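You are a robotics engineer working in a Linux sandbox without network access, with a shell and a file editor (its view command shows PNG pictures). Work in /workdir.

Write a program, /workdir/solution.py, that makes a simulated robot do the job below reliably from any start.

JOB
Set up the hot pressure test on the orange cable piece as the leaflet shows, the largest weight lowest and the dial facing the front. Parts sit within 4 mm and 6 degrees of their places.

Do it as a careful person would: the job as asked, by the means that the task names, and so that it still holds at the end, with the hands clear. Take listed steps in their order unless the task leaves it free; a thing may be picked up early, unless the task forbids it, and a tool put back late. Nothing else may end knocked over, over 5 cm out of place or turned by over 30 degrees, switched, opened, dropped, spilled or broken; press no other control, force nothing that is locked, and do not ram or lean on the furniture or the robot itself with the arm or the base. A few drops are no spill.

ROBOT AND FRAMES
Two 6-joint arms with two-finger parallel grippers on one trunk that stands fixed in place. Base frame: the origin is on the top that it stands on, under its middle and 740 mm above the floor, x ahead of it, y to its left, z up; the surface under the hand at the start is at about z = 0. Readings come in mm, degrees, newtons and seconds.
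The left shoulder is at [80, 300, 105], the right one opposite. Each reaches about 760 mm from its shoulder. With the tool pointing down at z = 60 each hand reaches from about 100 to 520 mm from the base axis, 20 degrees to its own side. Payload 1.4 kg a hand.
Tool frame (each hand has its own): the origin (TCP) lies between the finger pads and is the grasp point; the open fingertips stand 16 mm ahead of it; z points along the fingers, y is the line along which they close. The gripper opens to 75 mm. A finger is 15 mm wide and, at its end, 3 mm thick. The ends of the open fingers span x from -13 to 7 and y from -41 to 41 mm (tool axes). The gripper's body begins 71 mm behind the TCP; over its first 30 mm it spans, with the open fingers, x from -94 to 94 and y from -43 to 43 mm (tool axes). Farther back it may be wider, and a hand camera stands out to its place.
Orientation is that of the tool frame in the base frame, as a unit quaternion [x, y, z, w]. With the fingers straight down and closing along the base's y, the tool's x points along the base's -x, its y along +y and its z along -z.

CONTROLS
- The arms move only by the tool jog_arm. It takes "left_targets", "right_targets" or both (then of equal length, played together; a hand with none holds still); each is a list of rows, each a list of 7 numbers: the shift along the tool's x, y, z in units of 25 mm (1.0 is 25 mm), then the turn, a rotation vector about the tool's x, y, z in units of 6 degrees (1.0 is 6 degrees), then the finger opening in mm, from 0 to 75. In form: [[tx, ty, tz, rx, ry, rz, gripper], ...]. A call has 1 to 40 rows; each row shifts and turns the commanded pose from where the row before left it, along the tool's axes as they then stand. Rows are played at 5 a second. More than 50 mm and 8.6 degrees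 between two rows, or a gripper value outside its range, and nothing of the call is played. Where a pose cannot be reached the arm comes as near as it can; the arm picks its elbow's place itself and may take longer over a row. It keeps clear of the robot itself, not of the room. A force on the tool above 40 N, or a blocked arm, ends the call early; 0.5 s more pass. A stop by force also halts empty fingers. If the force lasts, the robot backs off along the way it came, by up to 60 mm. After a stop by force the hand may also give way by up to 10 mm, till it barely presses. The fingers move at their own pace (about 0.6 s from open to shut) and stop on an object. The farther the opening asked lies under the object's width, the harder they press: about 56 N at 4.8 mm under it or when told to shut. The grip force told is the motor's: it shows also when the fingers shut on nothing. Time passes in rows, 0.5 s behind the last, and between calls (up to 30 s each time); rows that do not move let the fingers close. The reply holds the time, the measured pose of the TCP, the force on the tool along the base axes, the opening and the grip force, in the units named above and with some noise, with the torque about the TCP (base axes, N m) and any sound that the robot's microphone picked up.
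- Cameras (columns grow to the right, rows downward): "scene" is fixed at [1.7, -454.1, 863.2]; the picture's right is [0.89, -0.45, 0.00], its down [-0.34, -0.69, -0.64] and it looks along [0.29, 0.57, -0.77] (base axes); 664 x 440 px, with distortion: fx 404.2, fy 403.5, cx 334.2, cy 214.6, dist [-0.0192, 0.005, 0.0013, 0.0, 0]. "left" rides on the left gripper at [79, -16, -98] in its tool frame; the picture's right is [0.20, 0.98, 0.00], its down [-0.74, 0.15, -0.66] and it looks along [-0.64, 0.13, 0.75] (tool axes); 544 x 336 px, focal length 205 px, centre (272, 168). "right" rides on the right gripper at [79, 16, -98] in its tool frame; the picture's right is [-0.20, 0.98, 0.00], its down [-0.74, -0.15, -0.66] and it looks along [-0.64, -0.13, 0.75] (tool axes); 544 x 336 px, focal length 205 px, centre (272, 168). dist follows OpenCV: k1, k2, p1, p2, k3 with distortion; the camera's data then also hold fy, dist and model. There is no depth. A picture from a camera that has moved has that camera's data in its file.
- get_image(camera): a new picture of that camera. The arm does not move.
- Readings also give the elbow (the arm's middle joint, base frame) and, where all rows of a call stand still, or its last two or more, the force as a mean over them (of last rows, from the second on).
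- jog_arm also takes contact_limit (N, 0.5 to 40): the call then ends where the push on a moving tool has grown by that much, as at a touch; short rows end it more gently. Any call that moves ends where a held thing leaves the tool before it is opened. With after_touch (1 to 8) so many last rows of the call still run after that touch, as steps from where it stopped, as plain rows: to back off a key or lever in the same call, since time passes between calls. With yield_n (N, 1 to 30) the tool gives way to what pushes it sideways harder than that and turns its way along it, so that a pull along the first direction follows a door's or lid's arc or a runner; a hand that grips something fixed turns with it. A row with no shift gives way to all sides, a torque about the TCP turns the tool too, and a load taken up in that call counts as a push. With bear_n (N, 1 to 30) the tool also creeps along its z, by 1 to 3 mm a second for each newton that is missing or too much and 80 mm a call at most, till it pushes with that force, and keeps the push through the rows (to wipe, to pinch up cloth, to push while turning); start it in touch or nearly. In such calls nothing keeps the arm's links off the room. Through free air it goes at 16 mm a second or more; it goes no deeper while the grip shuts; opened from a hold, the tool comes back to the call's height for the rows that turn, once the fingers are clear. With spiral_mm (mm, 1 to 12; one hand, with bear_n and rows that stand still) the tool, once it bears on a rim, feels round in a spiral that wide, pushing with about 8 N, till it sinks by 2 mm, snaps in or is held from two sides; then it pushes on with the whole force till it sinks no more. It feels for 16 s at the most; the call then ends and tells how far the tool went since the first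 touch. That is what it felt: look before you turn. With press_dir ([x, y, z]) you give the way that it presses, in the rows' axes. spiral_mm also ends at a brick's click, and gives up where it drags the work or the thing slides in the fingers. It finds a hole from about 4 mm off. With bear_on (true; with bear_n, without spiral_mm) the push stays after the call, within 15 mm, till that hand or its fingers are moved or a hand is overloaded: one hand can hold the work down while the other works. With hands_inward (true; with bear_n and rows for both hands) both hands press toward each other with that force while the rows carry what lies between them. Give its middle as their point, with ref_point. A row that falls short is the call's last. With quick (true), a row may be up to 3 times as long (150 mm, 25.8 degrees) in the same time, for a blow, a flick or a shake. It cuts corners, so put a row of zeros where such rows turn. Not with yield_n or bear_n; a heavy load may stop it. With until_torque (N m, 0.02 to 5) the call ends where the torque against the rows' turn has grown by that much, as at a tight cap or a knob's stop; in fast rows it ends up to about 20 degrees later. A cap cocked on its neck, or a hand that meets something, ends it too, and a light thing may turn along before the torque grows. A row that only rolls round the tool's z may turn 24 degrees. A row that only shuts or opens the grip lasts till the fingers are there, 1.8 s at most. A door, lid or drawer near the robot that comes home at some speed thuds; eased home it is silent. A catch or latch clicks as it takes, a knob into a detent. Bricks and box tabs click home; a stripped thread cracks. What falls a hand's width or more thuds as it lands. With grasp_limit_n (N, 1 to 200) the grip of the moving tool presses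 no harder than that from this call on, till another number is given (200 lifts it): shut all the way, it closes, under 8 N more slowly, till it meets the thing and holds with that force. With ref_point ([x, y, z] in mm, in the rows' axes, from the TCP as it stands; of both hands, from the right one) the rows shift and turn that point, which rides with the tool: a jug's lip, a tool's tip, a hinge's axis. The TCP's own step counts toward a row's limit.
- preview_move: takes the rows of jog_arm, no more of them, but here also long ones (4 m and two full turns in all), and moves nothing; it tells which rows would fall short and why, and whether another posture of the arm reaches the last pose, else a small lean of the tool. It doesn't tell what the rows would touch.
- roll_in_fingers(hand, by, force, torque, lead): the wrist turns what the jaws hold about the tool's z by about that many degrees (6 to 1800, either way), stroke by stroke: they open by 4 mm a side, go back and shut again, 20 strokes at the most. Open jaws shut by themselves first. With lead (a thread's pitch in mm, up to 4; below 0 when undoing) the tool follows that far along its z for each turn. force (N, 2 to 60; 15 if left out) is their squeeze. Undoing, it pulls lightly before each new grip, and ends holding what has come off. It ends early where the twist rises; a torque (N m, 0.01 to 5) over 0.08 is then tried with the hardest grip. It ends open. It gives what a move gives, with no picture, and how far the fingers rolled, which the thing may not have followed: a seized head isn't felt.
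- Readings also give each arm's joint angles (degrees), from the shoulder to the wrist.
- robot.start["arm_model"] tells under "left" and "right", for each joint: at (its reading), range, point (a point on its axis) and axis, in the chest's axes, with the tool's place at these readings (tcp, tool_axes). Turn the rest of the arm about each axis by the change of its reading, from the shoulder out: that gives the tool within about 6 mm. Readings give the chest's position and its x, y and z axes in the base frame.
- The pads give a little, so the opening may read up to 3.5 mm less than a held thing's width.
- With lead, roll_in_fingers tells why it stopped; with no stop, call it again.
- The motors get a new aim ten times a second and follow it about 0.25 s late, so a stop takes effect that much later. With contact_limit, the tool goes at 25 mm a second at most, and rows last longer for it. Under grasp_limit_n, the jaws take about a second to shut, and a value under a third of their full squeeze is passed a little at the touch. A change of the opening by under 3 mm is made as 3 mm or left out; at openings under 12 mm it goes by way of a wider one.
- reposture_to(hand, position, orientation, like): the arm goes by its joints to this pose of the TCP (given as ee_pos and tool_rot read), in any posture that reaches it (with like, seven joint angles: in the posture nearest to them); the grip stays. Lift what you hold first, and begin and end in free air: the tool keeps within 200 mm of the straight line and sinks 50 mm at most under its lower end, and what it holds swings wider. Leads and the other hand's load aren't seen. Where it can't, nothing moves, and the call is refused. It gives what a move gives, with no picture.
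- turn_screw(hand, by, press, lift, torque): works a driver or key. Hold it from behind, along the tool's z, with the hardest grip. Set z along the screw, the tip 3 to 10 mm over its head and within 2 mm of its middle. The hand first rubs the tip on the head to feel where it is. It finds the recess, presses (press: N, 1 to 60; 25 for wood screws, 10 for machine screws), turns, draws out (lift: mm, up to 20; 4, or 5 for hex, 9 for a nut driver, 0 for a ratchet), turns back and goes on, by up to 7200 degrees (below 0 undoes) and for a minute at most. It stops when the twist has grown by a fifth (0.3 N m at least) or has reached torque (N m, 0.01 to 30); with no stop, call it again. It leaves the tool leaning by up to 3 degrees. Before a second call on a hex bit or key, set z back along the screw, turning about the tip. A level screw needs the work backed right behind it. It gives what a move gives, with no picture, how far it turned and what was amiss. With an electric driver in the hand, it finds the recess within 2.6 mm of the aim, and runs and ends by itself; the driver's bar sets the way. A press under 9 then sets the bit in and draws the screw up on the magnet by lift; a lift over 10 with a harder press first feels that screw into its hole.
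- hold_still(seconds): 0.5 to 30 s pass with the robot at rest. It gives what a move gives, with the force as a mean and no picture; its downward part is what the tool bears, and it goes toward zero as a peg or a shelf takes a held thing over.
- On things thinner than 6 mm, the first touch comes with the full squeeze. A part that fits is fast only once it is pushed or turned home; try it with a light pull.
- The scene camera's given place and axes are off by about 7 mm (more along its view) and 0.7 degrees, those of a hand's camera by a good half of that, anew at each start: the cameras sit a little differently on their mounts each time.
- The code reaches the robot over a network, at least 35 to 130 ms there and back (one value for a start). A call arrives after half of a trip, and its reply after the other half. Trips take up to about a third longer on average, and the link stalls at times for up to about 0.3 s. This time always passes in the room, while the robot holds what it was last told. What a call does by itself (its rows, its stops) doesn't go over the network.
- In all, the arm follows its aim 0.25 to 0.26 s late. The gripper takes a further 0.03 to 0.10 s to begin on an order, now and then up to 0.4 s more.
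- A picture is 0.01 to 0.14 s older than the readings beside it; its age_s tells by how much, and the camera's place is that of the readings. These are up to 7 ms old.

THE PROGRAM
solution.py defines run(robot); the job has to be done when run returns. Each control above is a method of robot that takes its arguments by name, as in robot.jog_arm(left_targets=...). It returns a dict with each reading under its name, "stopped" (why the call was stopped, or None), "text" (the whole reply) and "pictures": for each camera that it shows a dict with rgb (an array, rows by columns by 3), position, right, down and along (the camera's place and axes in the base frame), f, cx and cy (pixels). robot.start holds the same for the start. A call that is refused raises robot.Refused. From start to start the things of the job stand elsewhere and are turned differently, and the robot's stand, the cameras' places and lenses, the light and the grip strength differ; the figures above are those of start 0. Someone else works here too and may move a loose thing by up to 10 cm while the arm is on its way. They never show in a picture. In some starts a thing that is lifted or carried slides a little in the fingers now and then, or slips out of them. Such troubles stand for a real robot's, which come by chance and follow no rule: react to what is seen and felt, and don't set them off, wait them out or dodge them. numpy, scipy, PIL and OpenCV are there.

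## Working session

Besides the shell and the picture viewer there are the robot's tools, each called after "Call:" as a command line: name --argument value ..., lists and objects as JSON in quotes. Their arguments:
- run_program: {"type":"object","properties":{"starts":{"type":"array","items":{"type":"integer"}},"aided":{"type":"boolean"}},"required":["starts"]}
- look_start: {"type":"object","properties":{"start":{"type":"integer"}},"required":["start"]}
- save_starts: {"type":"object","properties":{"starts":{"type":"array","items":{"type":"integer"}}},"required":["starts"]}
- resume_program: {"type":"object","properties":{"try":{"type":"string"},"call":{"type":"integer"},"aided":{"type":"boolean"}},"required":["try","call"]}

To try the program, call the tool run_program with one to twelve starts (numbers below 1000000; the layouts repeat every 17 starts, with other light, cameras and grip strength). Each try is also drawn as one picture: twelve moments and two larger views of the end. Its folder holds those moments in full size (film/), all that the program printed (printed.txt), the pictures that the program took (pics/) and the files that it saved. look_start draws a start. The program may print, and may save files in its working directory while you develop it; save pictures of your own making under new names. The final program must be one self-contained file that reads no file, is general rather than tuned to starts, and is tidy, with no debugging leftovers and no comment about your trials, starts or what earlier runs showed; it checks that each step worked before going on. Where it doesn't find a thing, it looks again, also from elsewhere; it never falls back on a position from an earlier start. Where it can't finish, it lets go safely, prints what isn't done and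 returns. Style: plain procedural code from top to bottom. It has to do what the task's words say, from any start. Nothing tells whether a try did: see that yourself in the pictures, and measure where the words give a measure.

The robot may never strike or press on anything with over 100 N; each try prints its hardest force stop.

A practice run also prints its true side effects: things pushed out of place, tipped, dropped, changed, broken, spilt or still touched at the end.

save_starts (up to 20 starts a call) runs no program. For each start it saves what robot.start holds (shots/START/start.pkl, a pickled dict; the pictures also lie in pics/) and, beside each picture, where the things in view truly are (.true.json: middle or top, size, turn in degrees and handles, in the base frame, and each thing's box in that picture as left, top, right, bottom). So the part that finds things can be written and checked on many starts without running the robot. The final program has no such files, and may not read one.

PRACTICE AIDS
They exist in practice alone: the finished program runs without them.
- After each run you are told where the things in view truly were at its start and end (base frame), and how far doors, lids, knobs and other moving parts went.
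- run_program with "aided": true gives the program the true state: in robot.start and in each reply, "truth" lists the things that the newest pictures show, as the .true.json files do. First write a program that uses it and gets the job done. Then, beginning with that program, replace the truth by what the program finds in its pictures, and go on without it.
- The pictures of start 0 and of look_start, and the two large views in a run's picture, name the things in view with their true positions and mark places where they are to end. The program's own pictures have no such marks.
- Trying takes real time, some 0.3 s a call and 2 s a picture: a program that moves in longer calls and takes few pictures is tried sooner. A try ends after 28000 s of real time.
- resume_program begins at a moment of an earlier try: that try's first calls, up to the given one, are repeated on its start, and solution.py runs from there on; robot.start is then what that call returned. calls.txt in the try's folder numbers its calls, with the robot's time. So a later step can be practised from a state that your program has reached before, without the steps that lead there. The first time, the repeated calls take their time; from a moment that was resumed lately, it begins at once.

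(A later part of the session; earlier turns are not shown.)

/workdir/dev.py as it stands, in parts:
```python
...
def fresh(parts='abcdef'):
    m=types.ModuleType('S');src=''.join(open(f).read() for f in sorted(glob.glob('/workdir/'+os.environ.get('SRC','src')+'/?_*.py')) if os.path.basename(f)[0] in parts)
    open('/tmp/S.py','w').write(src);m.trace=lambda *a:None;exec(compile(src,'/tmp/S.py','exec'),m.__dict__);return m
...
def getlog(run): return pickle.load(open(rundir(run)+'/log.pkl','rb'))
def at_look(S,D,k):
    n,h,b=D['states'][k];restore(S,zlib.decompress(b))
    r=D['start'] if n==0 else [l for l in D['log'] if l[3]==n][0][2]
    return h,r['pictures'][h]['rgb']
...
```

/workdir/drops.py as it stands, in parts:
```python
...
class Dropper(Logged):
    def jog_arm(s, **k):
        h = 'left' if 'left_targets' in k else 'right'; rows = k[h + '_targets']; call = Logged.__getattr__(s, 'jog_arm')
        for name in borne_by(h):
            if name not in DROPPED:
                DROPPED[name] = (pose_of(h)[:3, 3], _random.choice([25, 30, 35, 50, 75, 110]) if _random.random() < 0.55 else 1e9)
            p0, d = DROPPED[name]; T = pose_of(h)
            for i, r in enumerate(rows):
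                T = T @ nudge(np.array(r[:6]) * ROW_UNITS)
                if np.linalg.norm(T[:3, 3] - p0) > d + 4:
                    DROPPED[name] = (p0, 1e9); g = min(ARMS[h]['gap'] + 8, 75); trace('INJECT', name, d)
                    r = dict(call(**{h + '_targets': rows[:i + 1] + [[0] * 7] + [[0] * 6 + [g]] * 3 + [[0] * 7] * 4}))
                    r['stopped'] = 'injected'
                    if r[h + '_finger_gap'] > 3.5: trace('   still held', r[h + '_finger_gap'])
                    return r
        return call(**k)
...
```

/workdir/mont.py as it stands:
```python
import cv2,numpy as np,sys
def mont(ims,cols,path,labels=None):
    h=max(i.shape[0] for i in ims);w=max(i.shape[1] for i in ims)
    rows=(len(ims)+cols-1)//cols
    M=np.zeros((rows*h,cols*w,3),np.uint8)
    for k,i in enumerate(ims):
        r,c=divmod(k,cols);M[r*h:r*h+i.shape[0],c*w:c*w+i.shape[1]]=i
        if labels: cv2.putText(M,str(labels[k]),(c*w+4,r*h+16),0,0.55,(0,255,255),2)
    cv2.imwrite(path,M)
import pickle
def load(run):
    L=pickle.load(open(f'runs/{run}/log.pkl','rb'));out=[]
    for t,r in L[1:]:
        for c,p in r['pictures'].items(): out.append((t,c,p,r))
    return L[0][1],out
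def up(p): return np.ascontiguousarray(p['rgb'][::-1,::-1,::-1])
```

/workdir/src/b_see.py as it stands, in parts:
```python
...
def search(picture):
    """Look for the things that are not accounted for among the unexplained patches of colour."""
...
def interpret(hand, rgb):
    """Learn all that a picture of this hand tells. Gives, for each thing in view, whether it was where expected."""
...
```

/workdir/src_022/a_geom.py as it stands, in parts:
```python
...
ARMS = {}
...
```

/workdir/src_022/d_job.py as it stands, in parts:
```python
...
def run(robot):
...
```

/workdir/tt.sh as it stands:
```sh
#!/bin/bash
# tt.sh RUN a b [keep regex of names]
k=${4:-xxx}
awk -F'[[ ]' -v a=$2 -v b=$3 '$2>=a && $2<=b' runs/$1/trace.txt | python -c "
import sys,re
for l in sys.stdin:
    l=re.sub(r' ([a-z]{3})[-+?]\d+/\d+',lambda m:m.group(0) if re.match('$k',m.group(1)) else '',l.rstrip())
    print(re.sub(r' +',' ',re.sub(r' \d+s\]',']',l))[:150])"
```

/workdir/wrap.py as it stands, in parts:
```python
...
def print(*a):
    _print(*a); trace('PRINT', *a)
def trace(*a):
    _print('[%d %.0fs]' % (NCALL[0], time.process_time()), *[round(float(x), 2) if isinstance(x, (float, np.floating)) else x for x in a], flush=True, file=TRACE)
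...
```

Call:
run_program --starts '[80,81,82,83,84,85,86,87,88,89,90,91]'

```text
start 80: the program ran to its end; ended at 563 s after 313 calls; force stops 0; side effects: none; picture: runs/022_start80/film.png
truly, at the start (base frame, mm): guide rod middle [446.0, 275.0, 83.0], turned -69.0 degrees; guide rod middle [464.0, 228.0, 83.0], turned -69.0 degrees; cable test piece middle [450.0, -261.0, 31.0], turned -5.0 degrees; load yoke middle [198.0, -145.0, 37.0], turned -88.0 degrees; large ring weight middle [263.0, -173.0, 6.0], turned -86.0 degrees; medium ring weight middle [270.0, -71.0, 5.0], turned 147.0 degrees; small ring weight middle [364.0, -198.0, 4.0], turned -31.0 degrees; gauge bridge middle [482.0, 394.0, 11.0], turned 149.0 degrees; dent gauge middle [252.0, 311.0, 10.0], turned 167.0 degrees; drilled plywood holder middle [467.0, 219.0, 24.0], turned -69.0 degrees; plywood yoke rest middle [458.0, -174.0, 17.0], turned -95.0 degrees; pressure rig base middle [300.0, 80.0, 22.0], turned -90.0 degrees; leaflet middle [677.0, 143.0, 133.0], turned -89.0 degrees
truly, at the end (base frame, mm): guide rod middle [300.0, 25.0, 91.0], turned -120.0 degrees; guide rod middle [300.0, 135.0, 91.0], turned -104.0 degrees; cable test piece middle [298.0, 80.0, 46.0], turned 0.0 degrees; load yoke middle [300.0, 80.0, 94.0], turned -90.0 degrees; large ring weight middle [300.0, 79.0, 86.0], turned -97.0 degrees; medium ring weight middle [301.0, 80.0, 97.0], turned 116.0 degrees; small ring weight middle [301.0, 79.0, 106.0], turned 26.0 degrees; gauge bridge middle [300.0, 80.0, 160.0], turned 90.0 degrees; dent gauge middle [300.0, 80.0, 185.0], turned -90.0 degrees; drilled plywood holder middle [467.0, 219.0, 24.0], turned -69.0 degrees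; pressure rig base middle [300.0, 80.0, 22.0], turned -90.0 degrees; plywood yoke rest middle [459.0, -172.0, 17.0], turned -95.0 degrees
The test is set up.

start 81: the program ran to its end; ended at 1029 s after 477 calls; force stops 0; side effects: none; picture: runs/022_start81/film.png
truly, at the start (base frame, mm): guide rod middle [382.0, 151.0, 83.0], turned -52.0 degrees; guide rod middle [413.0, 111.0, 83.0], turned -52.0 degrees; cable test piece middle [371.0, -503.0, 31.0], turned -12.0 degrees; load yoke middle [223.0, -304.0, 39.0], turned -154.0 degrees; large ring weight middle [176.0, -388.0, 6.0], turned -99.0 degrees; medium ring weight middle [261.0, -291.0, 5.0], turned -7.0 degrees; gauge bridge middle [160.0, 46.0, 11.0], turned -30.0 degrees; dent gauge middle [186.0, -159.0, 10.0], turned 0.0 degrees; plywood yoke rest middle [389.0, -417.0, 17.0], turned -102.0 degrees; drilled plywood holder middle [419.0, 103.0, 24.0], turned -52.0 degrees; pressure rig base middle [300.0, -120.0, 22.0], turned -90.0 degrees; leaflet middle [651.0, -134.0, 133.0], turned -92.0 degrees
truly, at the end (base frame, mm): guide rod middle [300.0, -175.0, 91.0], turned -86.0 degrees; guide rod middle [300.0, -65.0, 91.0], turned -90.0 degrees; cable test piece middle [298.0, -120.0, 46.0], turned 0.0 degrees; load yoke middle [299.0, -120.0, 94.0], turned 90.0 degrees; large ring weight middle [299.0, -121.0, 86.0], turned 125.0 degrees; medium ring weight middle [299.0, -120.0, 97.0], turned 85.0 degrees; small ring weight middle [299.0, -121.0, 106.0], turned 128.0 degrees; gauge bridge middle [300.0, -120.0, 160.0], turned -90.0 degrees; dent gauge middle [300.0, -120.0, 185.0], turned -90.0 degrees; plywood yoke rest middle [389.0, -418.0, 17.0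], turned -102.0 degrees; pressure rig base middle [300.0, -120.0, 22.0], turned -90.0 degrees; drilled plywood holder middle [423.0, 120.0, 24.0], turned -56.0 degrees
The inner rod did not go in.
The inner rod did not go in.
The inner rod did not go in.
The inner rod did not go in.
The inner rod did not go in.
The test is set up.

start 82: the program ran to its end; ended at 647 s after 352 calls; force stops 0; side effects: none; picture: runs/022_start82/film.png
truly, at the start (base frame, mm): guide rod middle [438.0, 417.0, 83.0], turned -94.0 degrees; guide rod middle [435.0, 367.0, 83.0], turned -94.0 degrees; cable test piece middle [447.0, -290.0, 31.0], turned 8.0 degrees; load yoke middle [542.0, -124.0, 12.0], turned -99.0 degrees; large ring weight middle [184.0, -188.0, 6.0], turned -87.0 degrees; medium ring weight middle [261.0, -96.0, 5.0], turned -127.0 degrees; small ring weight middle [249.0, -176.0, 4.0], turned -67.0 degrees; gauge bridge middle [203.0, 268.0, 11.0], turned -80.0 degrees; dent gauge middle [156.0, 131.0, 10.0], turned -61.0 degrees; drilled plywood holder middle [434.0, 357.0, 24.0], turned -94.0 degrees; plywood yoke rest middle [434.0, -203.0, 17.0], turned -82.0 degrees; pressure rig base middle [300.0, 80.0, 22.0], turned -90.0 degrees; leaflet middle [652.0, 93.0, 133.0], turned -88.0 degrees
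truly, at the end (base frame, mm): guide rod middle [300.0, 135.0, 91.0], turned -150.0 degrees; guide rod middle [300.0, 25.0, 91.0], turned -149.0 degrees; cable test piece middle [299.0, 80.0, 46.0], turned 0.0 degrees; load yoke middle [299.0, 80.0, 94.0], turned -90.0 degrees; large ring weight middle [299.0, 80.0, 86.0], turned -99.0 degrees; medium ring weight middle [299.0, 80.0, 97.0], turned -142.0 degrees; small ring weight middle [299.0, 79.0, 106.0], turned -22.0 degrees; gauge bridge middle [300.0, 80.0, 160.0], turned -90.0 degrees; dent gauge middle [300.0, 80.0, 185.0], turned -90.0 degrees; drilled plywood holder middle [434.0, 357.0, 24.0], turned -94.0 degrees; plywood yoke rest middle [434.0, -204.0, 17.0], turned -82.0 degrees; pressure rig base middle [300.0, 80.0, 22.0], turned -90.0 degrees
The test is set up.

start 83: the program ran to its end; ended at 762 s after 411 calls; force stops 0; side effects: none; picture: runs/022_start83/film.png
truly, at the start (base frame, mm): guide rod middle [379.0, 492.0, 83.0], turned -97.0 degrees; guide rod middle [372.0, 442.0, 83.0], turned -97.0 degrees; cable test piece middle [443.0, -191.0, 31.0], turned 4.0 degrees; load yoke middle [324.0, -6.0, 37.0], turned -162.0 degrees; large ring weight middle [186.0, 17.0, 6.0], turned -102.0 degrees; medium ring weight middle [294.0, 15.0, 5.0], turned 2.0 degrees; small ring weight middle [127.0, -186.0, 4.0], turned 110.0 degrees; gauge bridge middle [217.0, 389.0, 11.0], turned 125.0 degrees; dent gauge middle [420.0, 128.0, 10.0], turned 154.0 degrees; drilled plywood holder middle [371.0, 432.0, 24.0], turned -97.0 degrees; plywood yoke rest middle [436.0, -103.0, 17.0], turned -86.0 degrees; pressure rig base middle [300.0, 180.0, 22.0], turned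 -90.0 degrees; leaflet middle [617.0, 303.0, 133.0], turned -91.0 degrees
truly, at the end (base frame, mm): guide rod middle [300.0, 235.0, 91.0], turned -114.0 degrees; guide rod middle [300.0, 125.0, 91.0], turned 147.0 degrees; cable test piece middle [297.0, 180.0, 46.0], turned 0.0 degrees; load yoke middle [300.0, 180.0, 94.0], turned -90.0 degrees; large ring weight middle [299.0, 180.0, 86.0], turned -129.0 degrees; medium ring weight middle [299.0, 180.0, 97.0], turned -51.0 degrees; small ring weight middle [299.0, 180.0, 106.0], turned -142.0 degrees; gauge bridge middle [300.0, 180.0, 160.0], turned 90.0 degrees; dent gauge middle [300.0, 180.0, 185.0], turned -91.0 degrees; drilled plywood holder middle [371.0, 432.0, 24.0], turned -97.0 degrees; pressure rig base middle [300.0, 180.0, 22.0], turned -90.0 degrees; leaflet middle [617.0, 303.0, 133.0], turned -91.0 degrees; plywood yoke rest middle [436.0, -102.0, 17.0], turned -86.0 degrees
The outer rod did not go in.
The test is set up.

start 84: the program ran to its end; ended at 763 s after 379 calls; force stops 0; side effects: none; picture: runs/022_start84/film.png
truly, at the start (base frame, mm): guide rod middle [362.0, 285.0, 83.0], turned -84.0 degrees; guide rod middle [368.0, 235.0, 83.0], turned -84.0 degrees; cable test piece middle [428.0, -385.0, 31.0], turned 14.0 degrees; load yoke middle [259.0, -344.0, 37.0], turned -67.0 degrees; large ring weight middle [160.0, -194.0, 6.0], turned -76.0 degrees; medium ring weight middle [204.0, -115.0, 5.0], turned 64.0 degrees; small ring weight middle [227.0, -366.0, 4.0], turned -118.0 degrees; gauge bridge middle [112.0, 77.0, 11.0], turned -50.0 degrees; dent gauge middle [272.0, 268.0, 10.0], turned -119.0 degrees; plywood yoke rest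 middle [407.0, -300.0, 17.0], turned -76.0 degrees; drilled plywood holder middle [369.0, 225.0, 24.0], turned -84.0 degrees; pressure rig base middle [300.0, -20.0, 22.0], turned -90.0 degrees; leaflet middle [640.0, 32.0, 133.0], turned -96.0 degrees
truly, at the end (base frame, mm): guide rod middle [300.0, -75.0, 91.0], turned -60.0 degrees; guide rod middle [300.0, 35.0, 91.0], turned -105.0 degrees; cable test piece middle [298.0, -20.0, 46.0], turned 0.0 degrees; load yoke middle [300.0, -19.0, 94.0], turned -90.0 degrees; large ring weight middle [301.0, -20.0, 86.0], turned -8.0 degrees; medium ring weight middle [301.0, -19.0, 97.0], turned 71.0 degrees; small ring weight middle [301.0, -20.0, 106.0], turned -8.0 degrees; gauge bridge middle [300.0, -20.0, 160.0], turned -90.0 degrees; dent gauge middle [300.0, -19.0, 185.0], turned -91.0 degrees; drilled plywood holder middle [369.0, 225.0, 24.0], turned -84.0 degrees; plywood yoke rest middle [406.0, -299.0, 17.0], turned -76.0 degrees; pressure rig base middle [300.0, -20.0, 22.0], turned -90.0 degrees
The right arm stopped: stopped in row 5 (right hand): the held thing left the tool; the commanded pose is now the measured one
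The small weight slipped out of the fingers.
The left arm stopped: stopped in row 5 (left hand): the held thing left the tool; the commanded pose is now the measured one
The gauge slipped out of the fingers.
The left arm stopped: out of reach
The test is set up.

start 85: the program ran to its end; ended at 957 s after 449 calls; force stops 0; side effects: none; picture: runs/022_start85/film.png
truly, at the start (base frame, mm): guide rod middle [388.0, 454.0, 83.0], turned -104.0 degrees; guide rod middle [376.0, 406.0, 83.0], turned -104.0 degrees; cable test piece middle [412.0, -302.0, 31.0], turned -7.0 degrees; load yoke middle [469.0, 67.0, 37.0], turned 174.0 degrees; large ring weight middle [165.0, -126.0, 6.0], turned -69.0 degrees; medium ring weight middle [286.0, -73.0, 5.0], turned -113.0 degrees; small ring weight middle [140.0, -208.0, 4.0], turned -76.0 degrees; gauge bridge middle [153.0, 290.0, 11.0], turned -78.0 degrees; dent gauge middle [394.0, 265.0, 10.0], turned -35.0 degrees; drilled plywood holder middle [373.0, 396.0, 24.0], turned -104.0 degrees; plywood yoke rest middle [423.0, -215.0, 17.0], turned -97.0 degrees; pressure rig base middle [300.0, 80.0, 22.0], turned -90.0 degrees; leaflet middle [669.0, 93.0, 133.0], turned -92.0 degrees
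truly, at the end (base frame, mm): guide rod middle [300.0, 135.0, 91.0], turned -164.0 degrees; guide rod middle [300.0, 25.0, 91.0], turned -177.0 degrees; cable test piece middle [301.0, 80.0, 46.0], turned 180.0 degrees; load yoke middle [300.0, 80.0, 94.0], turned -90.0 degrees; large ring weight middle [299.0, 80.0, 86.0], turned -7.0 degrees; medium ring weight middle [299.0, 80.0, 97.0], turned -111.0 degrees; small ring weight middle [300.0, 80.0, 106.0], turned 88.0 degrees; gauge bridge middle [300.0, 80.0, 160.0], turned -90.0 degrees; dent gauge middle [299.0, 80.0, 185.0], turned -90.0 degrees; drilled plywood holder middle [375.0, 398.0, 24.0], turned -103.0 degrees; plywood yoke rest middle [423.0, -215.0, 17.0], turned -97.0 degrees; pressure rig base middle [300.0, 80.0, 22.0], turned -90.0 degrees
The small weight did not go in.
The small weight did not go in.
The small weight did not go in.
The small weight did not go in.
The small weight did not go in.
The bridge did not go in.
The test is set up.

start 86: the program ran to its end; ended at 631 s after 327 calls; force stops 0; side effects: none; picture: runs/022_start86/film.png
truly, at the start (base frame, mm): guide rod middle [411.0, 359.0, 83.0], turned -71.0 degrees; guide rod middle [428.0, 312.0, 83.0], turned -71.0 degrees; cable test piece middle [458.0, -264.0, 31.0], turned 20.0 degrees; load yoke middle [229.0, -48.0, 35.0], turned -11.0 degrees; large ring weight middle [255.0, -177.0, 6.0], turned 53.0 degrees; medium ring weight middle [221.0, -92.0, 5.0], turned -113.0 degrees; small ring weight middle [279.0, -266.0, 4.0], turned -80.0 degrees; gauge bridge middle [427.0, 22.0, 11.0], turned 49.0 degrees; dent gauge middle [231.0, 293.0, 10.0], turned 146.0 degrees; drilled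 plywood holder middle [431.0, 303.0, 24.0], turned -71.0 degrees; plywood yoke rest middle [428.0, -181.0, 17.0], turned -70.0 degrees; leaflet middle [628.0, 184.0, 133.0], turned -88.0 degrees; pressure rig base middle [300.0, 80.0, 22.0], turned -90.0 degrees
truly, at the end (base frame, mm): guide rod middle [300.0, 25.0, 91.0], turned -136.0 degrees; guide rod middle [300.0, 135.0, 91.0], turned -91.0 degrees; cable test piece middle [299.0, 80.0, 46.0], turned 0.0 degrees; load yoke middle [300.0, 80.0, 94.0], turned -90.0 degrees; large ring weight middle [301.0, 80.0, 86.0], turned 44.0 degrees; medium ring weight middle [301.0, 80.0, 97.0], turned -106.0 degrees; small ring weight middle [300.0, 80.0, 106.0], turned 53.0 degrees; gauge bridge middle [299.0, 80.0, 160.0], turned 90.0 degrees; dent gauge middle [298.0, 80.0, 185.0], turned -90.0 degrees; drilled plywood holder middle [431.0, 303.0, 24.0], turned -71.0 degrees; plywood yoke rest middle [428.0, -180.0, 17.0], turned -71.0 degrees; pressure rig base middle [300.0, 80.0, 22.0], turned -90.0 degrees
The test is set up.

start 87: the program ran to its end; ended at 821 s after 402 calls; force stops 0; side effects: none; picture: runs/022_start87/film.png
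truly, at the start (base frame, mm): guide rod middle [422.0, 333.0, 83.0], turned -66.0 degrees; guide rod middle [442.0, 287.0, 83.0], turned -66.0 degrees; cable test piece middle [379.0, -313.0, 31.0], turned 0.0 degrees; load yoke middle [163.0, 10.0, 37.0], turned 103.0 degrees; large ring weight middle [289.0, -199.0, 6.0], turned -79.0 degrees; medium ring weight middle [179.0, 19.0, 5.0], turned -120.0 degrees; small ring weight middle [214.0, -145.0, 4.0], turned -98.0 degrees; gauge bridge middle [197.0, 205.0, 11.0], turned 79.0 degrees; dent gauge middle [469.0, 23.0, 10.0], turned 142.0 degrees; drilled plywood holder middle [446.0, 278.0, 24.0], turned -66.0 degrees; plywood yoke rest middle [379.0, -225.0, 17.0], turned -90.0 degrees; pressure rig base middle [300.0, 80.0, 22.0], turned -90.0 degrees; leaflet middle [661.0, 123.0, 133.0], turned -91.0 degrees
truly, at the end (base frame, mm): guide rod middle [300.0, 25.0, 91.0], turned 15.0 degrees; guide rod middle [300.0, 135.0, 91.0], turned -92.0 degrees; cable test piece middle [299.0, 80.0, 46.0], turned 0.0 degrees; load yoke middle [299.0, 80.0, 94.0], turned 90.0 degrees; large ring weight middle [299.0, 79.0, 86.0], turned 76.0 degrees; medium ring weight middle [299.0, 80.0, 97.0], turned -135.0 degrees; small ring weight middle [299.0, 80.0, 106.0], turned -73.0 degrees; gauge bridge middle [300.0, 80.0, 160.0], turned 90.0 degrees; dent gauge middle [299.0, 80.0, 185.0], turned -90.0 degrees; drilled plywood holder middle [446.0, 278.0, 24.0], turned -66.0 degrees; plywood yoke rest middle [379.0, -226.0, 17.0], turned -90.0 degrees; pressure rig base middle [300.0, 80.0, 22.0], turned -90.0 degrees
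The medium weight did not go in.
The medium weight did not go in.
The test is set up.

start 88: the program ran to its end; ended at 1546 s after 691 calls; force stops 0; side effects: none; picture: runs/022_start88/film.png
truly, at the start (base frame, mm): guide rod middle [408.0, 367.0, 83.0], turned -99.0 degrees; guide rod middle [400.0, 317.0, 83.0], turned -99.0 degrees; cable test piece middle [442.0, -343.0, 31.0], turned 6.0 degrees; load yoke middle [199.0, -310.0, 37.0], turned -89.0 degrees; large ring weight middle [333.0, -258.0, 6.0], turned -80.0 degrees; medium ring weight middle [404.0, -69.0, 5.0], turned -153.0 degrees; small ring weight middle [256.0, -198.0, 4.0], turned -99.0 degrees; gauge bridge middle [265.0, 325.0, 11.0], turned 22.0 degrees; dent gauge middle [463.0, 57.0, 10.0], turned 34.0 degrees; drilled plywood holder middle [398.0, 308.0, 24.0], turned -99.0 degrees; plywood yoke rest middle [433.0, -256.0, 17.0], turned -84.0 degrees; pressure rig base middle [300.0, 30.0, 22.0], turned -90.0 degrees; leaflet middle [610.0, 13.0, 133.0], turned -89.0 degrees
truly, at the end (base frame, mm): guide rod middle [301.0, -24.0, 91.0], turned -161.0 degrees; cable test piece middle [299.0, 30.0, 46.0], turned 0.0 degrees; load yoke middle [300.0, 32.0, 94.0], turned 90.0 degrees; large ring weight middle [300.0, 31.0, 86.0], turned 102.0 degrees; medium ring weight middle [300.0, 32.0, 97.0], turned -74.0 degrees; small ring weight middle [300.0, 32.0, 106.0], turned -147.0 degrees; gauge bridge middle [308.0, 33.0, 152.0], turned -97.0 degrees; dent gauge middle [244.0, 57.0, 41.0], turned -106.0 degrees; drilled plywood holder middle [398.0, 308.0, 24.0], turned -99.0 degrees; plywood yoke rest middle [433.0, -256.0, 17.0], turned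 -84.0 degrees; pressure rig base middle [300.0, 30.0, 22.0], turned -90.0 degrees
The outer rod did not go in.
The left arm stopped: stopped in row 6 (left hand): the held thing left the tool; the commanded pose is now the measured one
The outer rod slipped out of the fingers.
The gauge did not go in.
The gauge did not go in.
Not done: bridge, gauge not in place.

start 89: the program ran to its end; ended at 865 s after 501 calls; force stops 0; side effects: none; picture: runs/022_start89/film.png
truly, at the start (base frame, mm): guide rod middle [695.0, -137.0, 83.0], turned -166.0 degrees; guide rod middle [647.0, -149.0, 83.0], turned -166.0 degrees; cable test piece middle [133.0, -101.0, 31.0], turned -103.0 degrees; load yoke middle [77.0, 81.0, 37.0], turned 171.0 degrees; large ring weight middle [247.0, 19.0, 6.0], turned -155.0 degrees; medium ring weight middle [342.0, 58.0, 5.0], turned 139.0 degrees; small ring weight middle [146.0, 135.0, 4.0], turned -174.0 degrees; gauge bridge middle [621.0, 105.0, 11.0], turned -73.0 degrees; dent gauge middle [418.0, -156.0, 10.0], turned -59.0 degrees; leaflet middle [366.0, -373.0, 133.0], turned -176.0 degrees; plywood yoke rest middle [219.0, -121.0, 17.0], turned 167.0 degrees; pressure rig base middle [480.0, 0.0, 22.0], turned 180.0 degrees; drilled plywood holder middle [637.0, -151.0, 24.0], turned -166.0 degrees
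truly, at the end (base frame, mm): guide rod middle [535.0, 0.0, 91.0], turned -120.0 degrees; guide rod middle [425.0, 0.0, 91.0], turned -150.0 degrees; cable test piece middle [480.0, 0.0, 46.0], turned 90.0 degrees; load yoke middle [480.0, 0.0, 94.0], turned 0.0 degrees; large ring weight middle [480.0, 1.0, 86.0], turned -68.0 degrees; medium ring weight middle [481.0, 0.0, 97.0], turned 84.0 degrees; small ring weight middle [481.0, -1.0, 106.0], turned -180.0 degrees; gauge bridge middle [480.0, 0.0, 160.0], turned 0.0 degrees; dent gauge middle [480.0, 0.0, 185.0], turned -178.0 degrees; pressure rig base middle [480.0, 0.0, 22.0], turned 180.0 degrees; plywood yoke rest middle [220.0, -121.0, 17.0], turned 167.0 degrees; leaflet middle [366.0, -373.0, 133.0], turned -176.0 degrees; drilled plywood holder middle [636.0, -152.0, 24.0], turned -166.0 degrees
The gauge did not go in.
The gauge did not go in.
The test is set up.

start 90: the program ran to its end; ended at 943 s after 514 calls; force stops 0; side effects: none; picture: runs/022_start90/film.png
truly, at the start (base frame, mm): guide rod middle [351.0, 41.0, 83.0], turned -127.0 degrees; guide rod middle [321.0, 1.0, 83.0], turned -127.0 degrees; cable test piece middle [315.0, -559.0, 31.0], turned 8.0 degrees; load yoke middle [129.0, -678.0, 12.0], turned -154.0 degrees; large ring weight middle [150.0, -474.0, 6.0], turned 42.0 degrees; medium ring weight middle [140.0, -387.0, 5.0], turned -76.0 degrees; small ring weight middle [153.0, -577.0, 4.0], turned -100.0 degrees; gauge bridge middle [-22.0, -159.0, 11.0], turned -83.0 degrees; dent gauge middle [345.0, -205.0, 10.0], turned 154.0 degrees; leaflet middle [537.0, -282.0, 133.0], turned -98.0 degrees; plywood yoke rest middle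 [302.0, -472.0, 17.0], turned -82.0 degrees; pressure rig base middle [200.0, -220.0, 22.0], turned -90.0 degrees; drilled plywood holder middle [315.0, -7.0, 24.0], turned -127.0 degrees
truly, at the end (base frame, mm): guide rod middle [200.0, -275.0, 91.0], turned -88.0 degrees; guide rod middle [200.0, -165.0, 91.0], turned -147.0 degrees; cable test piece middle [200.0, -220.0, 46.0], turned 0.0 degrees; load yoke middle [200.0, -220.0, 94.0], turned 90.0 degrees; large ring weight middle [200.0, -220.0, 86.0], turned -118.0 degrees; medium ring weight middle [199.0, -219.0, 97.0], turned -59.0 degrees; small ring weight middle [199.0, -219.0, 106.0], turned -20.0 degrees; gauge bridge middle [200.0, -220.0, 160.0], turned -90.0 degrees; dent gauge middle [200.0, -220.0, 185.0], turned -90.0 degrees; plywood yoke rest middle [302.0, -472.0, 17.0], turned -82.0 degrees; pressure rig base middle [200.0, -220.0, 22.0], turned -90.0 degrees; leaflet middle [537.0, -282.0, 133.0], turned -98.0 degrees
The left arm stopped: stopped in row 5 (left hand): the held thing left the tool; the commanded pose is now the measured one
The yoke slipped out of the fingers.
The test is set up.

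start 91: the program ran to its end; ended at 739 s after 379 calls; force stops 0; side effects: none; picture: runs/022_start91/film.png
truly, at the start (base frame, mm): guide rod middle [268.0, 423.0, 83.0], turned -80.0 degrees; guide rod middle [277.0, 374.0, 83.0], turned -80.0 degrees; cable test piece middle [379.0, -252.0, 31.0], turned -26.0 degrees; load yoke middle [508.0, -136.0, 40.0], turned 112.0 degrees; large ring weight middle [215.0, -200.0, 6.0], turned -105.0 degrees; medium ring weight middle [156.0, -53.0, 5.0], turned -65.0 degrees; small ring weight middle [283.0, -186.0, 4.0], turned -107.0 degrees; gauge bridge middle [378.0, 466.0, 11.0], turned 96.0 degrees; dent gauge middle [183.0, 66.0, 10.0], turned 90.0 degrees; plywood yoke rest middle [418.0, -174.0, 17.0], turned -116.0 degrees; drilled plywood holder middle [279.0, 364.0, 24.0], turned -80.0 degrees; pressure rig base middle [300.0, 80.0, 22.0], turned -90.0 degrees
truly, at the end (base frame, mm): guide rod middle [300.0, 25.0, 91.0], turned 151.0 degrees; guide rod middle [300.0, 135.0, 91.0], turned -120.0 degrees; cable test piece middle [298.0, 80.0, 46.0], turned 0.0 degrees; load yoke middle [299.0, 80.0, 94.0], turned 90.0 degrees; large ring weight middle [299.0, 80.0, 86.0], turned -115.0 degrees; medium ring weight middle [299.0, 80.0, 97.0], turned -67.0 degrees; small ring weight middle [298.0, 80.0, 106.0], turned -82.0 degrees; gauge bridge middle [300.0, 80.0, 160.0], turned 90.0 degrees; dent gauge middle [299.0, 80.0, 185.0], turned -89.0 degrees; drilled plywood holder middle [278.0, 364.0, 24.0], turned -79.0 degrees; plywood yoke rest middle [407.0, -175.0, 17.0], turned -112.0 degrees; pressure rig base middle [300.0, 80.0, 22.0], turned -90.0 degrees
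The outer rod did not go in.
The inner rod did not go in.
The test is set up.
```

```bash
cd /workdir
./tt.sh 022_start88 50 135 'out|inn|bas' | head -90
```

```text
[51] look 17 l bas+80/232 out+92/106 inn+91/108
[51] over [ 7.8 13.9 21. 5.8 3.9 0.6]
[52] PRINT The outer rod did not go in.
[52] insert outer rod merit 26.91 [ 1.5 -0.3]
[53] PRINT The left arm stopped: stopped in row 6 (left hand): the held thing left the tool; the commanded pose is now the measured one
[54] PRINT The outer rod slipped out of the fingers.
[57] look 18 l bas+79/184 out-5/98 inn+90/73
[59] look 19 l bas+79/118 out-7/74
[61] look 20 l bas+83/176 out-11/40 inn+93/53
[63] look 21 l bas+78/74
[65] look 22 l bas+87/110 out-16/77
[67] look 23 l bas+76/197 out-14/64 inn+96/70
[69] look 24 r
[71] look 25 r
[73] look 26 r
[75] look 27 r bas+57/78
[77] look 28 l
[79] look 29 r
[81] look 30 r
[83] look 31 r
[85] look 32 l bas+90/156 out+60/58 inn+99/44
[85] seated? outer rod [-1.4 -0. -0.2 0.4 1.6 -0.1]
[85] seated? outer rod [-1.4 -0. -0.2 0.4 1.6 -0.1]
[85] direct cable 29 99.59
[85] plan cable right 22 base lean 45.64
[88] look 33 r
[88] pick cable off [-0.3 0. 0. -0. 0.1 -0.1] to go [ 51.4 6.4 -52.9 -0.6 0.4 -0.2]
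[91] look 34 r
[91] pick cable off [-0.4 0.1 0.1 -0. 0.2 -0.1] to go [ 1.1 -0. -0.1 -0.2 -0.3 0.2]
[92] gap 21.0 22
[94] look 35 r
[94] insert cable merit 21.34 [0. 0.]
[98] look 36 r bas+69/367 out-21/82 inn+82/46
[98] over [-2.6 2.5 20.4 -0.1 1. 0. ]
[101] look 37 r bas+66/362 out-13/76 inn+73/33
[101] over [-1.4 -1. 7.8 -0.2 0.6 -0.2]
[104] lag [ 0. 0. -0.7] [0.2 2.3 2.8]
[105] look 38 r out-17/61 inn+56/17
[105] down [-0.7 -0.6 -0.9 0.4 -0.1 -0.2] [0.2 2.3 2.8]
[109] look 39 r bas+73/316 out-17/67 inn+85/23
[110] watch [-92.4 -87.9 177.1] [-0.1 0.4 -0.9]
[111] look 40 r bas+76/243 out-6/60 inn+84/151
[112] watch [-181.8 -127.2 234.2] [ 0.1 -0.3 -1. ]
[113] look 41 l bas+80/132 out-4/55 inn+93/82
[113] seated? cable [-2.4 0. -0.8 0.4 0. -0. ]
[113] direct cable 27 96.55
[113] plan cable left 22 base lean 44.99
[117] look 42 l bas+72/301 out?14/20 inn+75/50
[117] pick cable off [-0.1 0. 0.1 -0. -0. 0. ] to go [ 45.5 -1.9 -43.6 -0.1 -0.1 0.3]
[120] look 43 l inn+65/30
[120] pick cable off [-0. -0.1 0.1 -0. -0.1 0.1] to go [-0.4 0.3 0.7 -0.3 -0.1 0. ]
[121] gap 21.0 22
[123] look 44 l bas+76/344 out-16/34 inn+75/63
[123] insert cable merit 20.39 [0. 0.]
[125] look 45 l bas+78/356 out-14/45 inn+79/69
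[125] over [-0.7 -1.3 20.2 0.4 0.6 -0.6]
[129] look 46 l bas+74/332 out-16/33 inn+77/61
[129] over [-0.6 0.4 7.9 0.2 0.5 -0.1]
[133] lag [-0. -0.2 0.4] [-1.2 0.1 2.1]
[134] look 47 l out?13/20 inn+69/44
[134] down [ 0.2 -0.4 -0.7 0.1 -0. 0.1] [-1.2 0.1 2.1]
```

View /workdir/runs/022_start88/film.png

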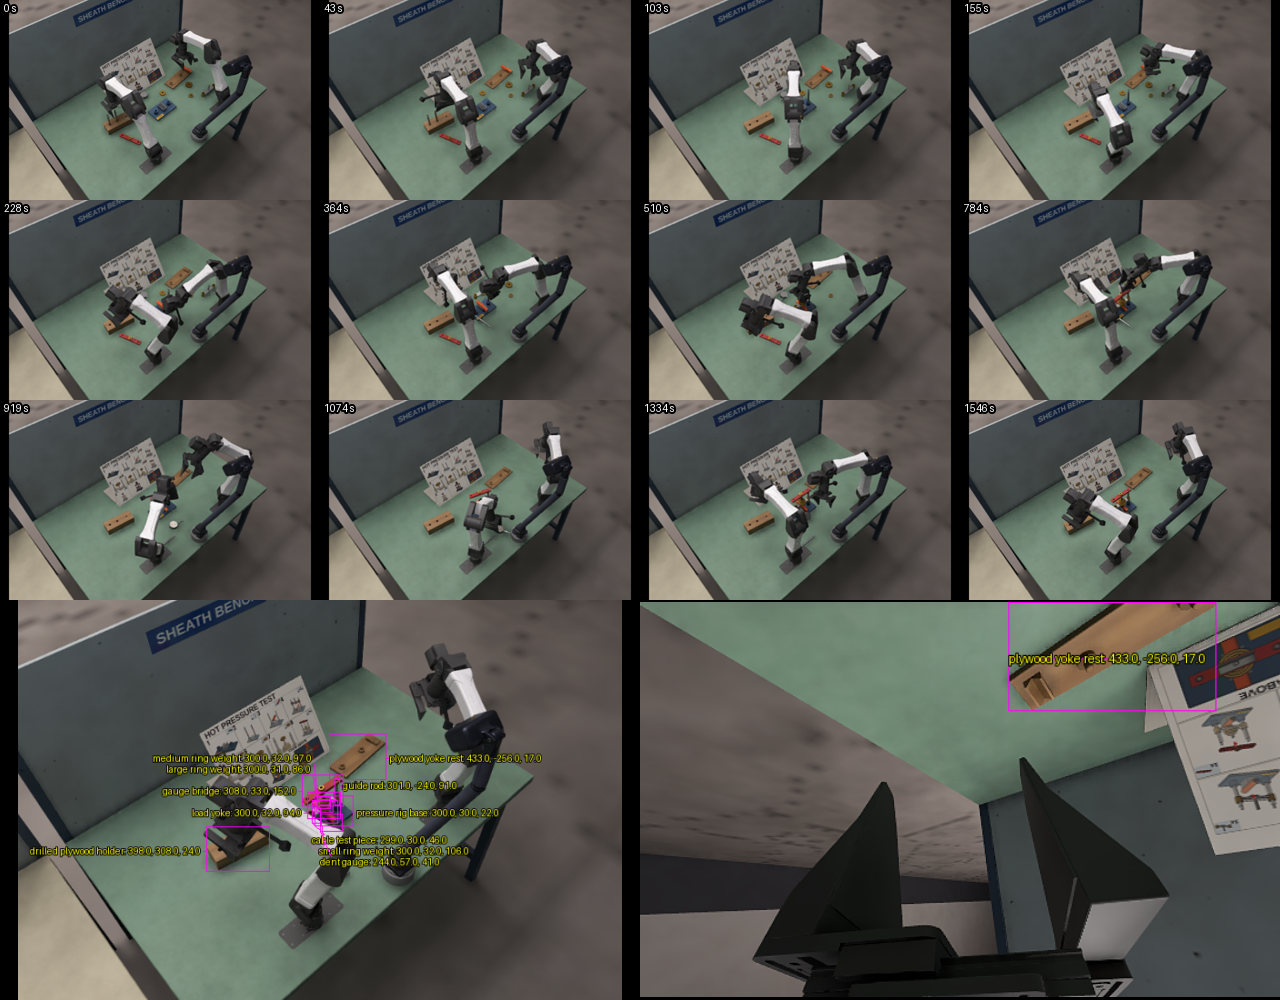

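```bash
cd /workdir; export OMP_NUM_THREADS=1; ./tt.sh 022_start88 36 52 'out|inn|bas'; cat see.py; python see.py 022_start88 17,18,20,23,32,36 1.2
```

```text
[39] look 13 l bas+96/270 inn+93/131
[39] seated? inner rod [ 0.2 0.7 -0.6 -0.2 0.3 -0. ]
[39] seated? inner rod [ 0.2 0.7 -0.6 -0.2 0.3 -0. ]
[39] direct outer rod 156 113.82
[39] plan outer rod left 12 base lean 10.14
[42] look 14 l out+89/113
[42] pick outer rod off [ 0.2 0.2 -0.1 0.1 -0. -0. ] to go [ 10.1 5. -77.7 0.6 0.8 -0.2]
[45] look 15 l out+92/156
[45] pick outer rod off [ 0.3 0.3 -0.3 0.1 0. -0. ] to go [-0.7 0.3 -0.8 -0. 0.3 -0. ]
[46] gap 10.9 12
[48] look 16 l out+83/118
[48] insert outer rod merit 26.96 [0. 0.]
[51] look 17 l bas+80/232 out+92/106 inn+91/108
[51] over [ 7.8 13.9 21. 5.8 3.9 0.6]
[52] PRINT The outer rod did not go in.
[52] insert outer rod merit 26.91 [ 1.5 -0.3]
from dev import *
# python see.py RUN k1,k2[,..] [scale] [raw]
S=fresh();D=getlog(sys.argv[1]);ims=[];sc=float(sys.argv[3]) if len(sys.argv)>3 else 1.4
for k in map(int,sys.argv[2].split(',')):
    h,rgb=at_look(S,D,k);pic=S.interpret(h,rgb)
    ims.append(draw(S,pic,rgb,sc) if len(sys.argv)<5 else cv2.resize(np.ascontiguousarray(rgb[::-1,::-1,::-1]),None,fx=sc,fy=sc,interpolation=cv2.INTER_CUBIC))
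mont(ims,min(2 if sc>1.05 else 3,len(ims)),'v/a.png',sys.argv[2].split(','))
```

View /workdir/v/a.png

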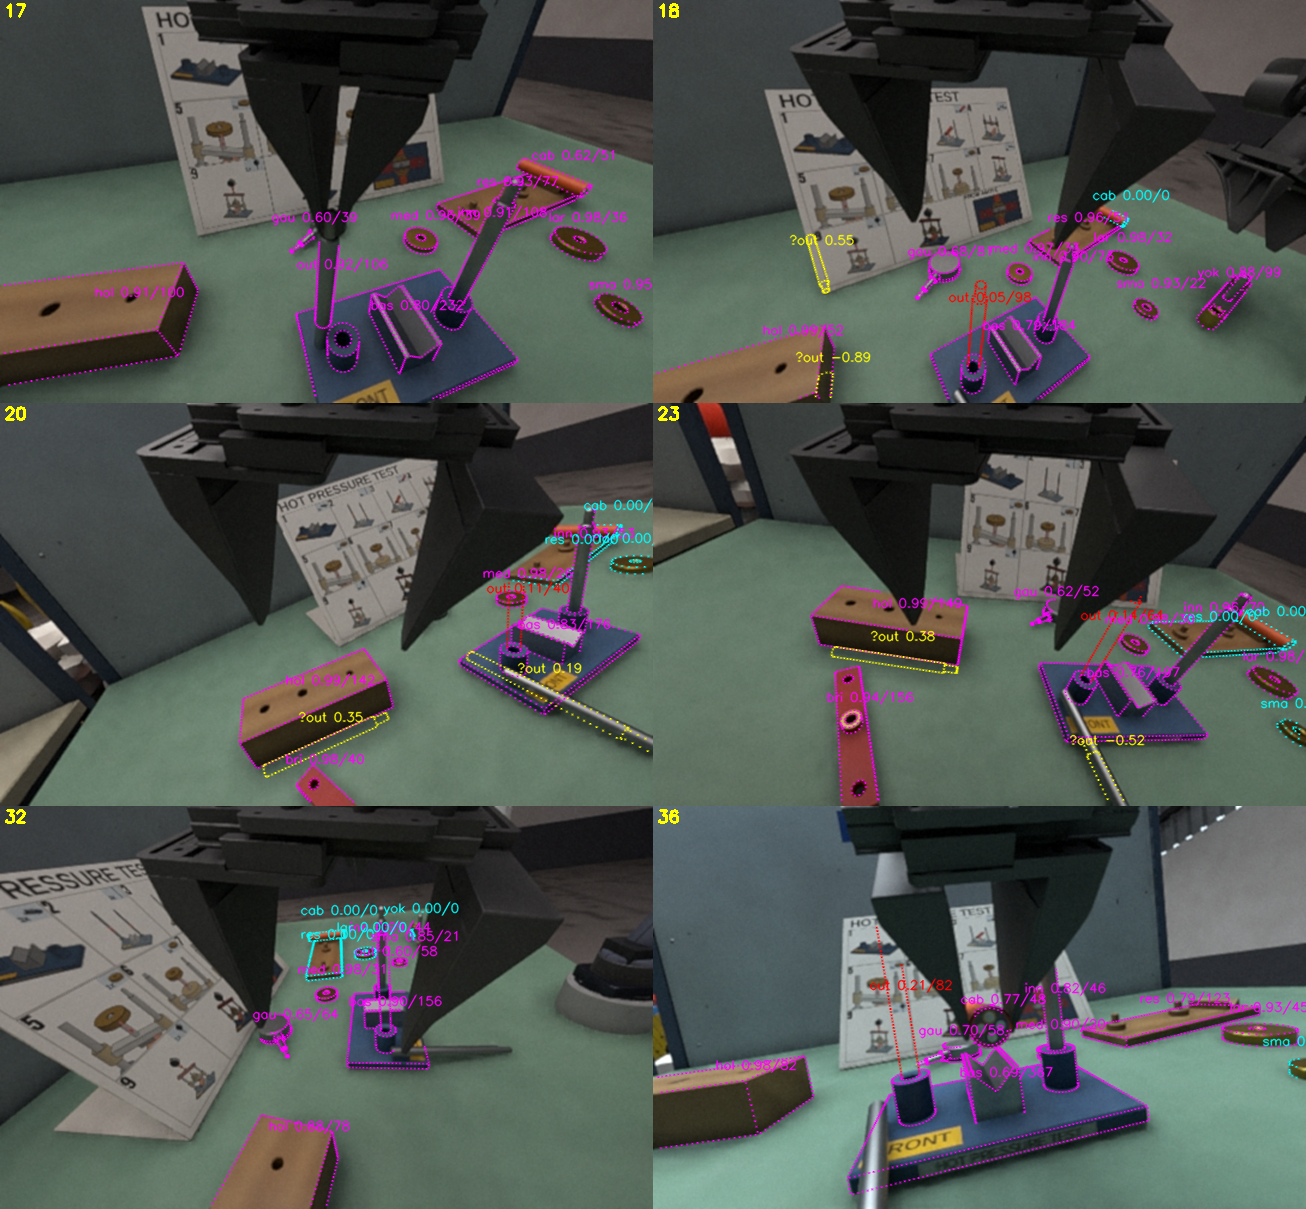

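```bash
cd /workdir; export OMP_NUM_THREADS=1; cat > t24.py <<'EOF'
from dev import *
S=fresh();D=getlog('022_start88');ims=[]
for k in (15,16,17):
    h,rgb=at_look(S,D,k);p=S.interpret(h,rgb);print(k,p.get('slide'),S.ARMS[h]['gap'])
    im=np.ascontiguousarray(rgb[::-1,::-1,::-1])[60:310,200:350];im=np.uint8(255*(im/255.)**0.6)
    ims.append(cv2.resize(im,None,fx=3,fy=3,interpolation=cv2.INTER_CUBIC))
mont(ims,3,'v/a.png',['15','16','17'])
for l in D['log']:
    if 45<=l[3]<=54 and l[0]=='jog_arm': print(l[3],len(l[1]['left_targets']),l[2]['left_finger_gap'],l[2]['left_wrist_force'],l[2]['left_ee_pos'],l[2]['text'][-150:].replace('\n',' ') if l[3]>=52 else '')
EOF
python t24.py
```

```text
15 None 31.9
16 (np.int64(-1), np.float32(0.94181085), np.float32(0.94181085)) 10.9
17 (np.int64(40), np.float32(0.5406064), np.float32(0.42441994)) 6.7
46 4 10.9 [-0.4, -0.8, 1.2] [412.2, 371.0, 108.0] 
47 8 10.9 [-4.4, -0.1, -4.1] [411.2, 370.1, 159.4] 
49 25 6.9 [2.6, 0.4, 1.0] [300.9, 81.3, 172.2] 
50 4 6.7 [2.2, -0.1, 0.4] [301.0, 81.4, 172.1] 
52 4 6.7 [2.0, 2.1, 5.8] [286.5, 90.5, 172.2] turn about the tool's z of: [140.0, -100.0] chest position: [-0.1, -0.2, 105.0] chest axes: [[1.0, 0.0, 0.0001], [0.0, 1.0, 0.0], [-0.0001, 0.0, 1.0]]
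53 10 0.0 [-0.9, 0.6, -0.3] [285.6, 81.0, 213.5] 0, 0.0, 0.0], [0.0, 1.0, 0.0], [0.0, 0.0, 1.0]] stopped in row 6 (left hand): the held thing left the tool; the commanded pose is now the measured one
54 4 0.0 [-0.3, -0.4, 0.3] [285.5, 81.0, 213.5] llow a turn about the tool's z of: [130.0, -120.0] chest position: [-0.1, -0.2, 105.0] chest axes: [[1.0, 0.0, 0.0], [0.0, 1.0, 0.0], [0.0, 0.0, 1.0]]
```

View /workdir/v/a.png

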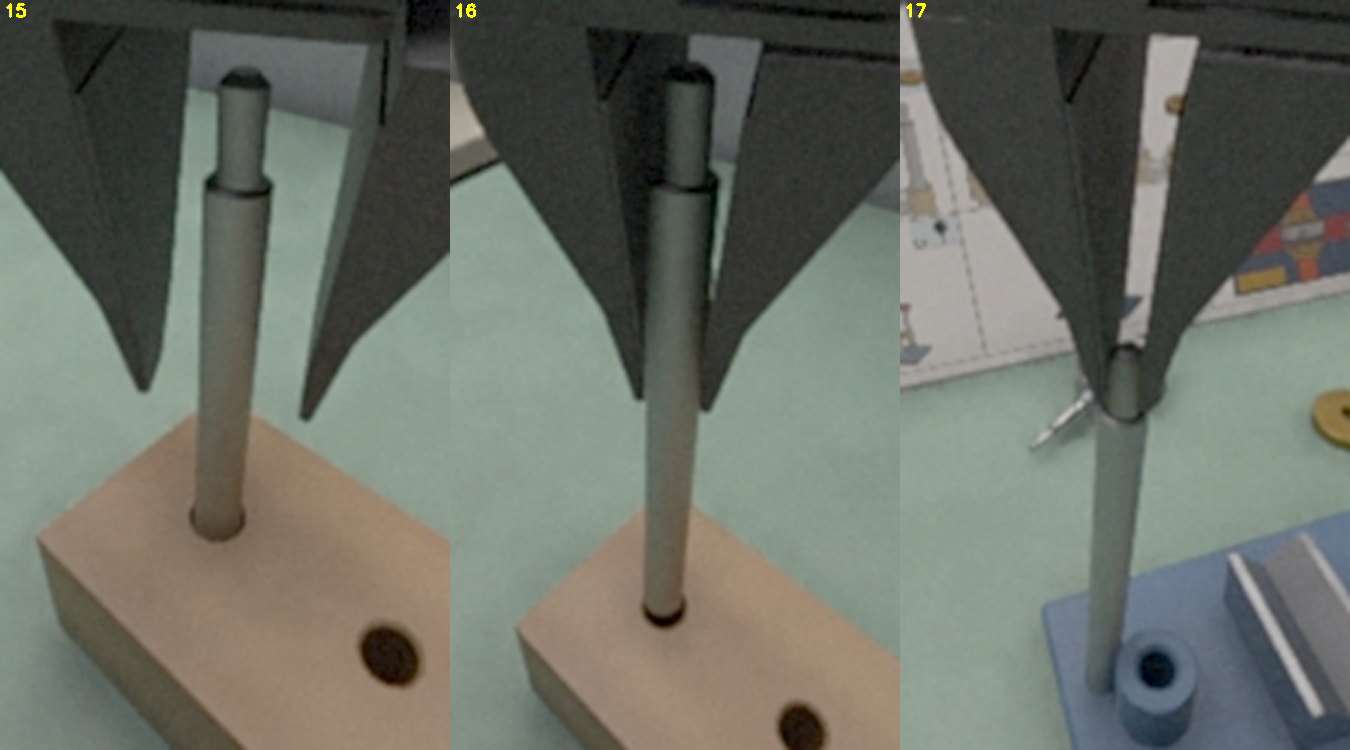

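```bash
cd /workdir; cat > t25.py <<'EOF'
import re,glob,collections
for f in sorted(glob.glob('runs/02[012]_*/trace.txt')):
    seated=set();run=collections.Counter();worst=collections.Counter();lows=collections.defaultdict(list)
    for l in open(f):
        m=re.search(r'\] (direct|seated\?) (\w+)',l)
        if m: (seated.add if m.group(1)!='direct' else seated.discard)(m.group(2)[:3])
        if ' look ' in l:
            for n,s,sc,c in re.findall(r' ([a-z]{3})([-+?])(\d+)/(\d+)',l):
                if n in seated and s!='?':
                    run[n]=run[n]+1 if s=='-' else 0;worst[n]=max(worst[n],run[n])
    print(f[5:16],{k:v for k,v in worst.items() if v>1},end='; ')
EOF
python t25.py; echo; ./tt.sh 022_start81 18 150 'inn|bas' | grep -v 'lag' | head -70
```

```text
020_start51 {}; 020_start52 {}; 020_start53 {'out': 2, 'cab': 4}; 020_start54 {}; 020_start55 {}; 020_start56 {}; 020_start57 {}; 020_start58 {}; 020_start59 {}; 020_start60 {}; 020_start61 {}; 020_start62 {}; 021_start68 {}; 021_start69 {}; 021_start70 {}; 021_start71 {}; 021_start72 {}; 021_start73 {}; 021_start74 {}; 021_start75 {}; 021_start76 {}; 021_start77 {'inn': 2, 'out': 2, 'cab': 2, 'yok': 2, 'lar': 2}; 021_start78 {}; 021_start79 {}; 022_start80 {}; 022_start81 {}; 022_start82 {}; 022_start83 {}; 022_start84 {}; 022_start85 {}; 022_start86 {}; 022_start87 {}; 022_start88 {'out': 80, 'bri': 30}; 022_start89 {}; 022_start90 {}; 022_start91 {'inn': 2}; 
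[18] strayed gauge [0. 0. 0.] 54.88 21.87 0.9
[18] look 9 l
[20] look 10 r
[22] look 11 r bas+73/208
[25] look 12 l
[27] look 13 r
[29] look 14 r
[31] look 15 r
[35] strayed base [0. 0. 0.] 28.17 -21.97 0.66
[35] look 16 l bas+66/57
[37] look 17 l bas+86/224
[41] strayed rest [36. 0. 0.] 38.03 23.65 0.93
[41] look 18 r bas+67/217 inn+82/30
[43] look 19 l
[45] look 20 r
[47] look 21 l
[49] look 22 r
[51] look 23 r bas+88/311 inn+91/44
[54] look 24 r
[56] look 25 l
[58] look 26 r bas+73/201
[60] look 27 r
[62] strayed rest [36. 0. 0.] 40.28 18.3 0.93
[62] look 28 l
[64] arm doubted left [0.4 0. 0. 0.3 0.1]
[64] look 29 l bas+91/216 inn+48/77
[66] arm doubted left [0.3 0.3 0.4 0. ]
[66] look 30 l bas+83/265 inn+69/84
[70] look 31 r inn+81/40
[73] look 32 r
[75] arm doubted left [0.3 0. 0.4 0. ]
[75] look 33 l bas+76/232 inn+87/90
[77] look 34 l
[79] look 35 l bas+86/172
[81] arm doubted left [0.2 0.1 0.2 0.1]
[81] look 36 l bas+79/114
[83] arm doubted left [0.4 0.7 0.2 0.1]
[83] look 37 l bas+82/61 inn+65/66
[85] look 38 r
[85] found ['medium weight'] -168.4
[85] direct outer rod 125 104.81
[85] plan outer rod left 12 base lean 40.01
[88] arm doubted left [0.1 0.2 0. ]
[88] strayed holder [18. 0. 0.] 43.13 19.92 0.88
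[88] look 39 l bas+95/25 inn+56/98
[88] pick outer rod off [-3.5 27.3 -0. -0. 0.1 -0.5] to go [ 40.6 13.3 -55.5 2.2 0.1 -0.7]
[89] direct outer rod 129 104.75
[89] plan outer rod left 12 base lean 39.96
[91] look 40 l bas+85/23 inn?36/62
[91] pick outer rod off [-1.8 1.5 0. 0. 0. 0.3] to go [ 44.2 -19. -57.1 0.3 -0.5 0.2]
[95] strayed outer rod [0. 0. 0.] 40.07 27.06 0.76
[95] look 41 l inn-30/50
[95] pick outer rod off [-3.2 5.5 0. -0.2 2.5 -0.3] to go [ 2.3 3.7 -1.7 -0.2 2.3 -0.9]
[102] gap 10.9 12
[104] strayed holder [-18. 0. 0.] 39.56 -11.6 0.65
[104] strayed outer rod [0. 0. 0.] 44.71 -32.59 0.87
[104] look 42 l inn+67/56
[106] look 43 l inn+71/58
[106] insert outer rod merit 26.99 [0. 0.]
[109] arm doubted left [0.3 0.2 0.3 0.1 0. ]
[109] strayed base [36. 0. 0.] 34.37 -11.26 0.99
[109] strayed large weight [0. 0. 0.] 22.84 -16.51 0.85
[109] strayed small weight [0. 0. 0.] 18.84 -9.33 0.98
[109] look 44 l bas+99/55
[109] over [ -1.1 -10.6 13.4 1.2 -0. 0.1]
[117] look 45 l bas+97/73
[117] over [-0.6 -0.1 9. -0.2 0.3 -0.3]
[126] look 46 l bas+96/181
[126] down [ 2.3 -3.6 0.2 -0.4 -0.2 -0.1] [ 2.4 -4.1 -0.3]
[130] look 47 l bas+95/71
```

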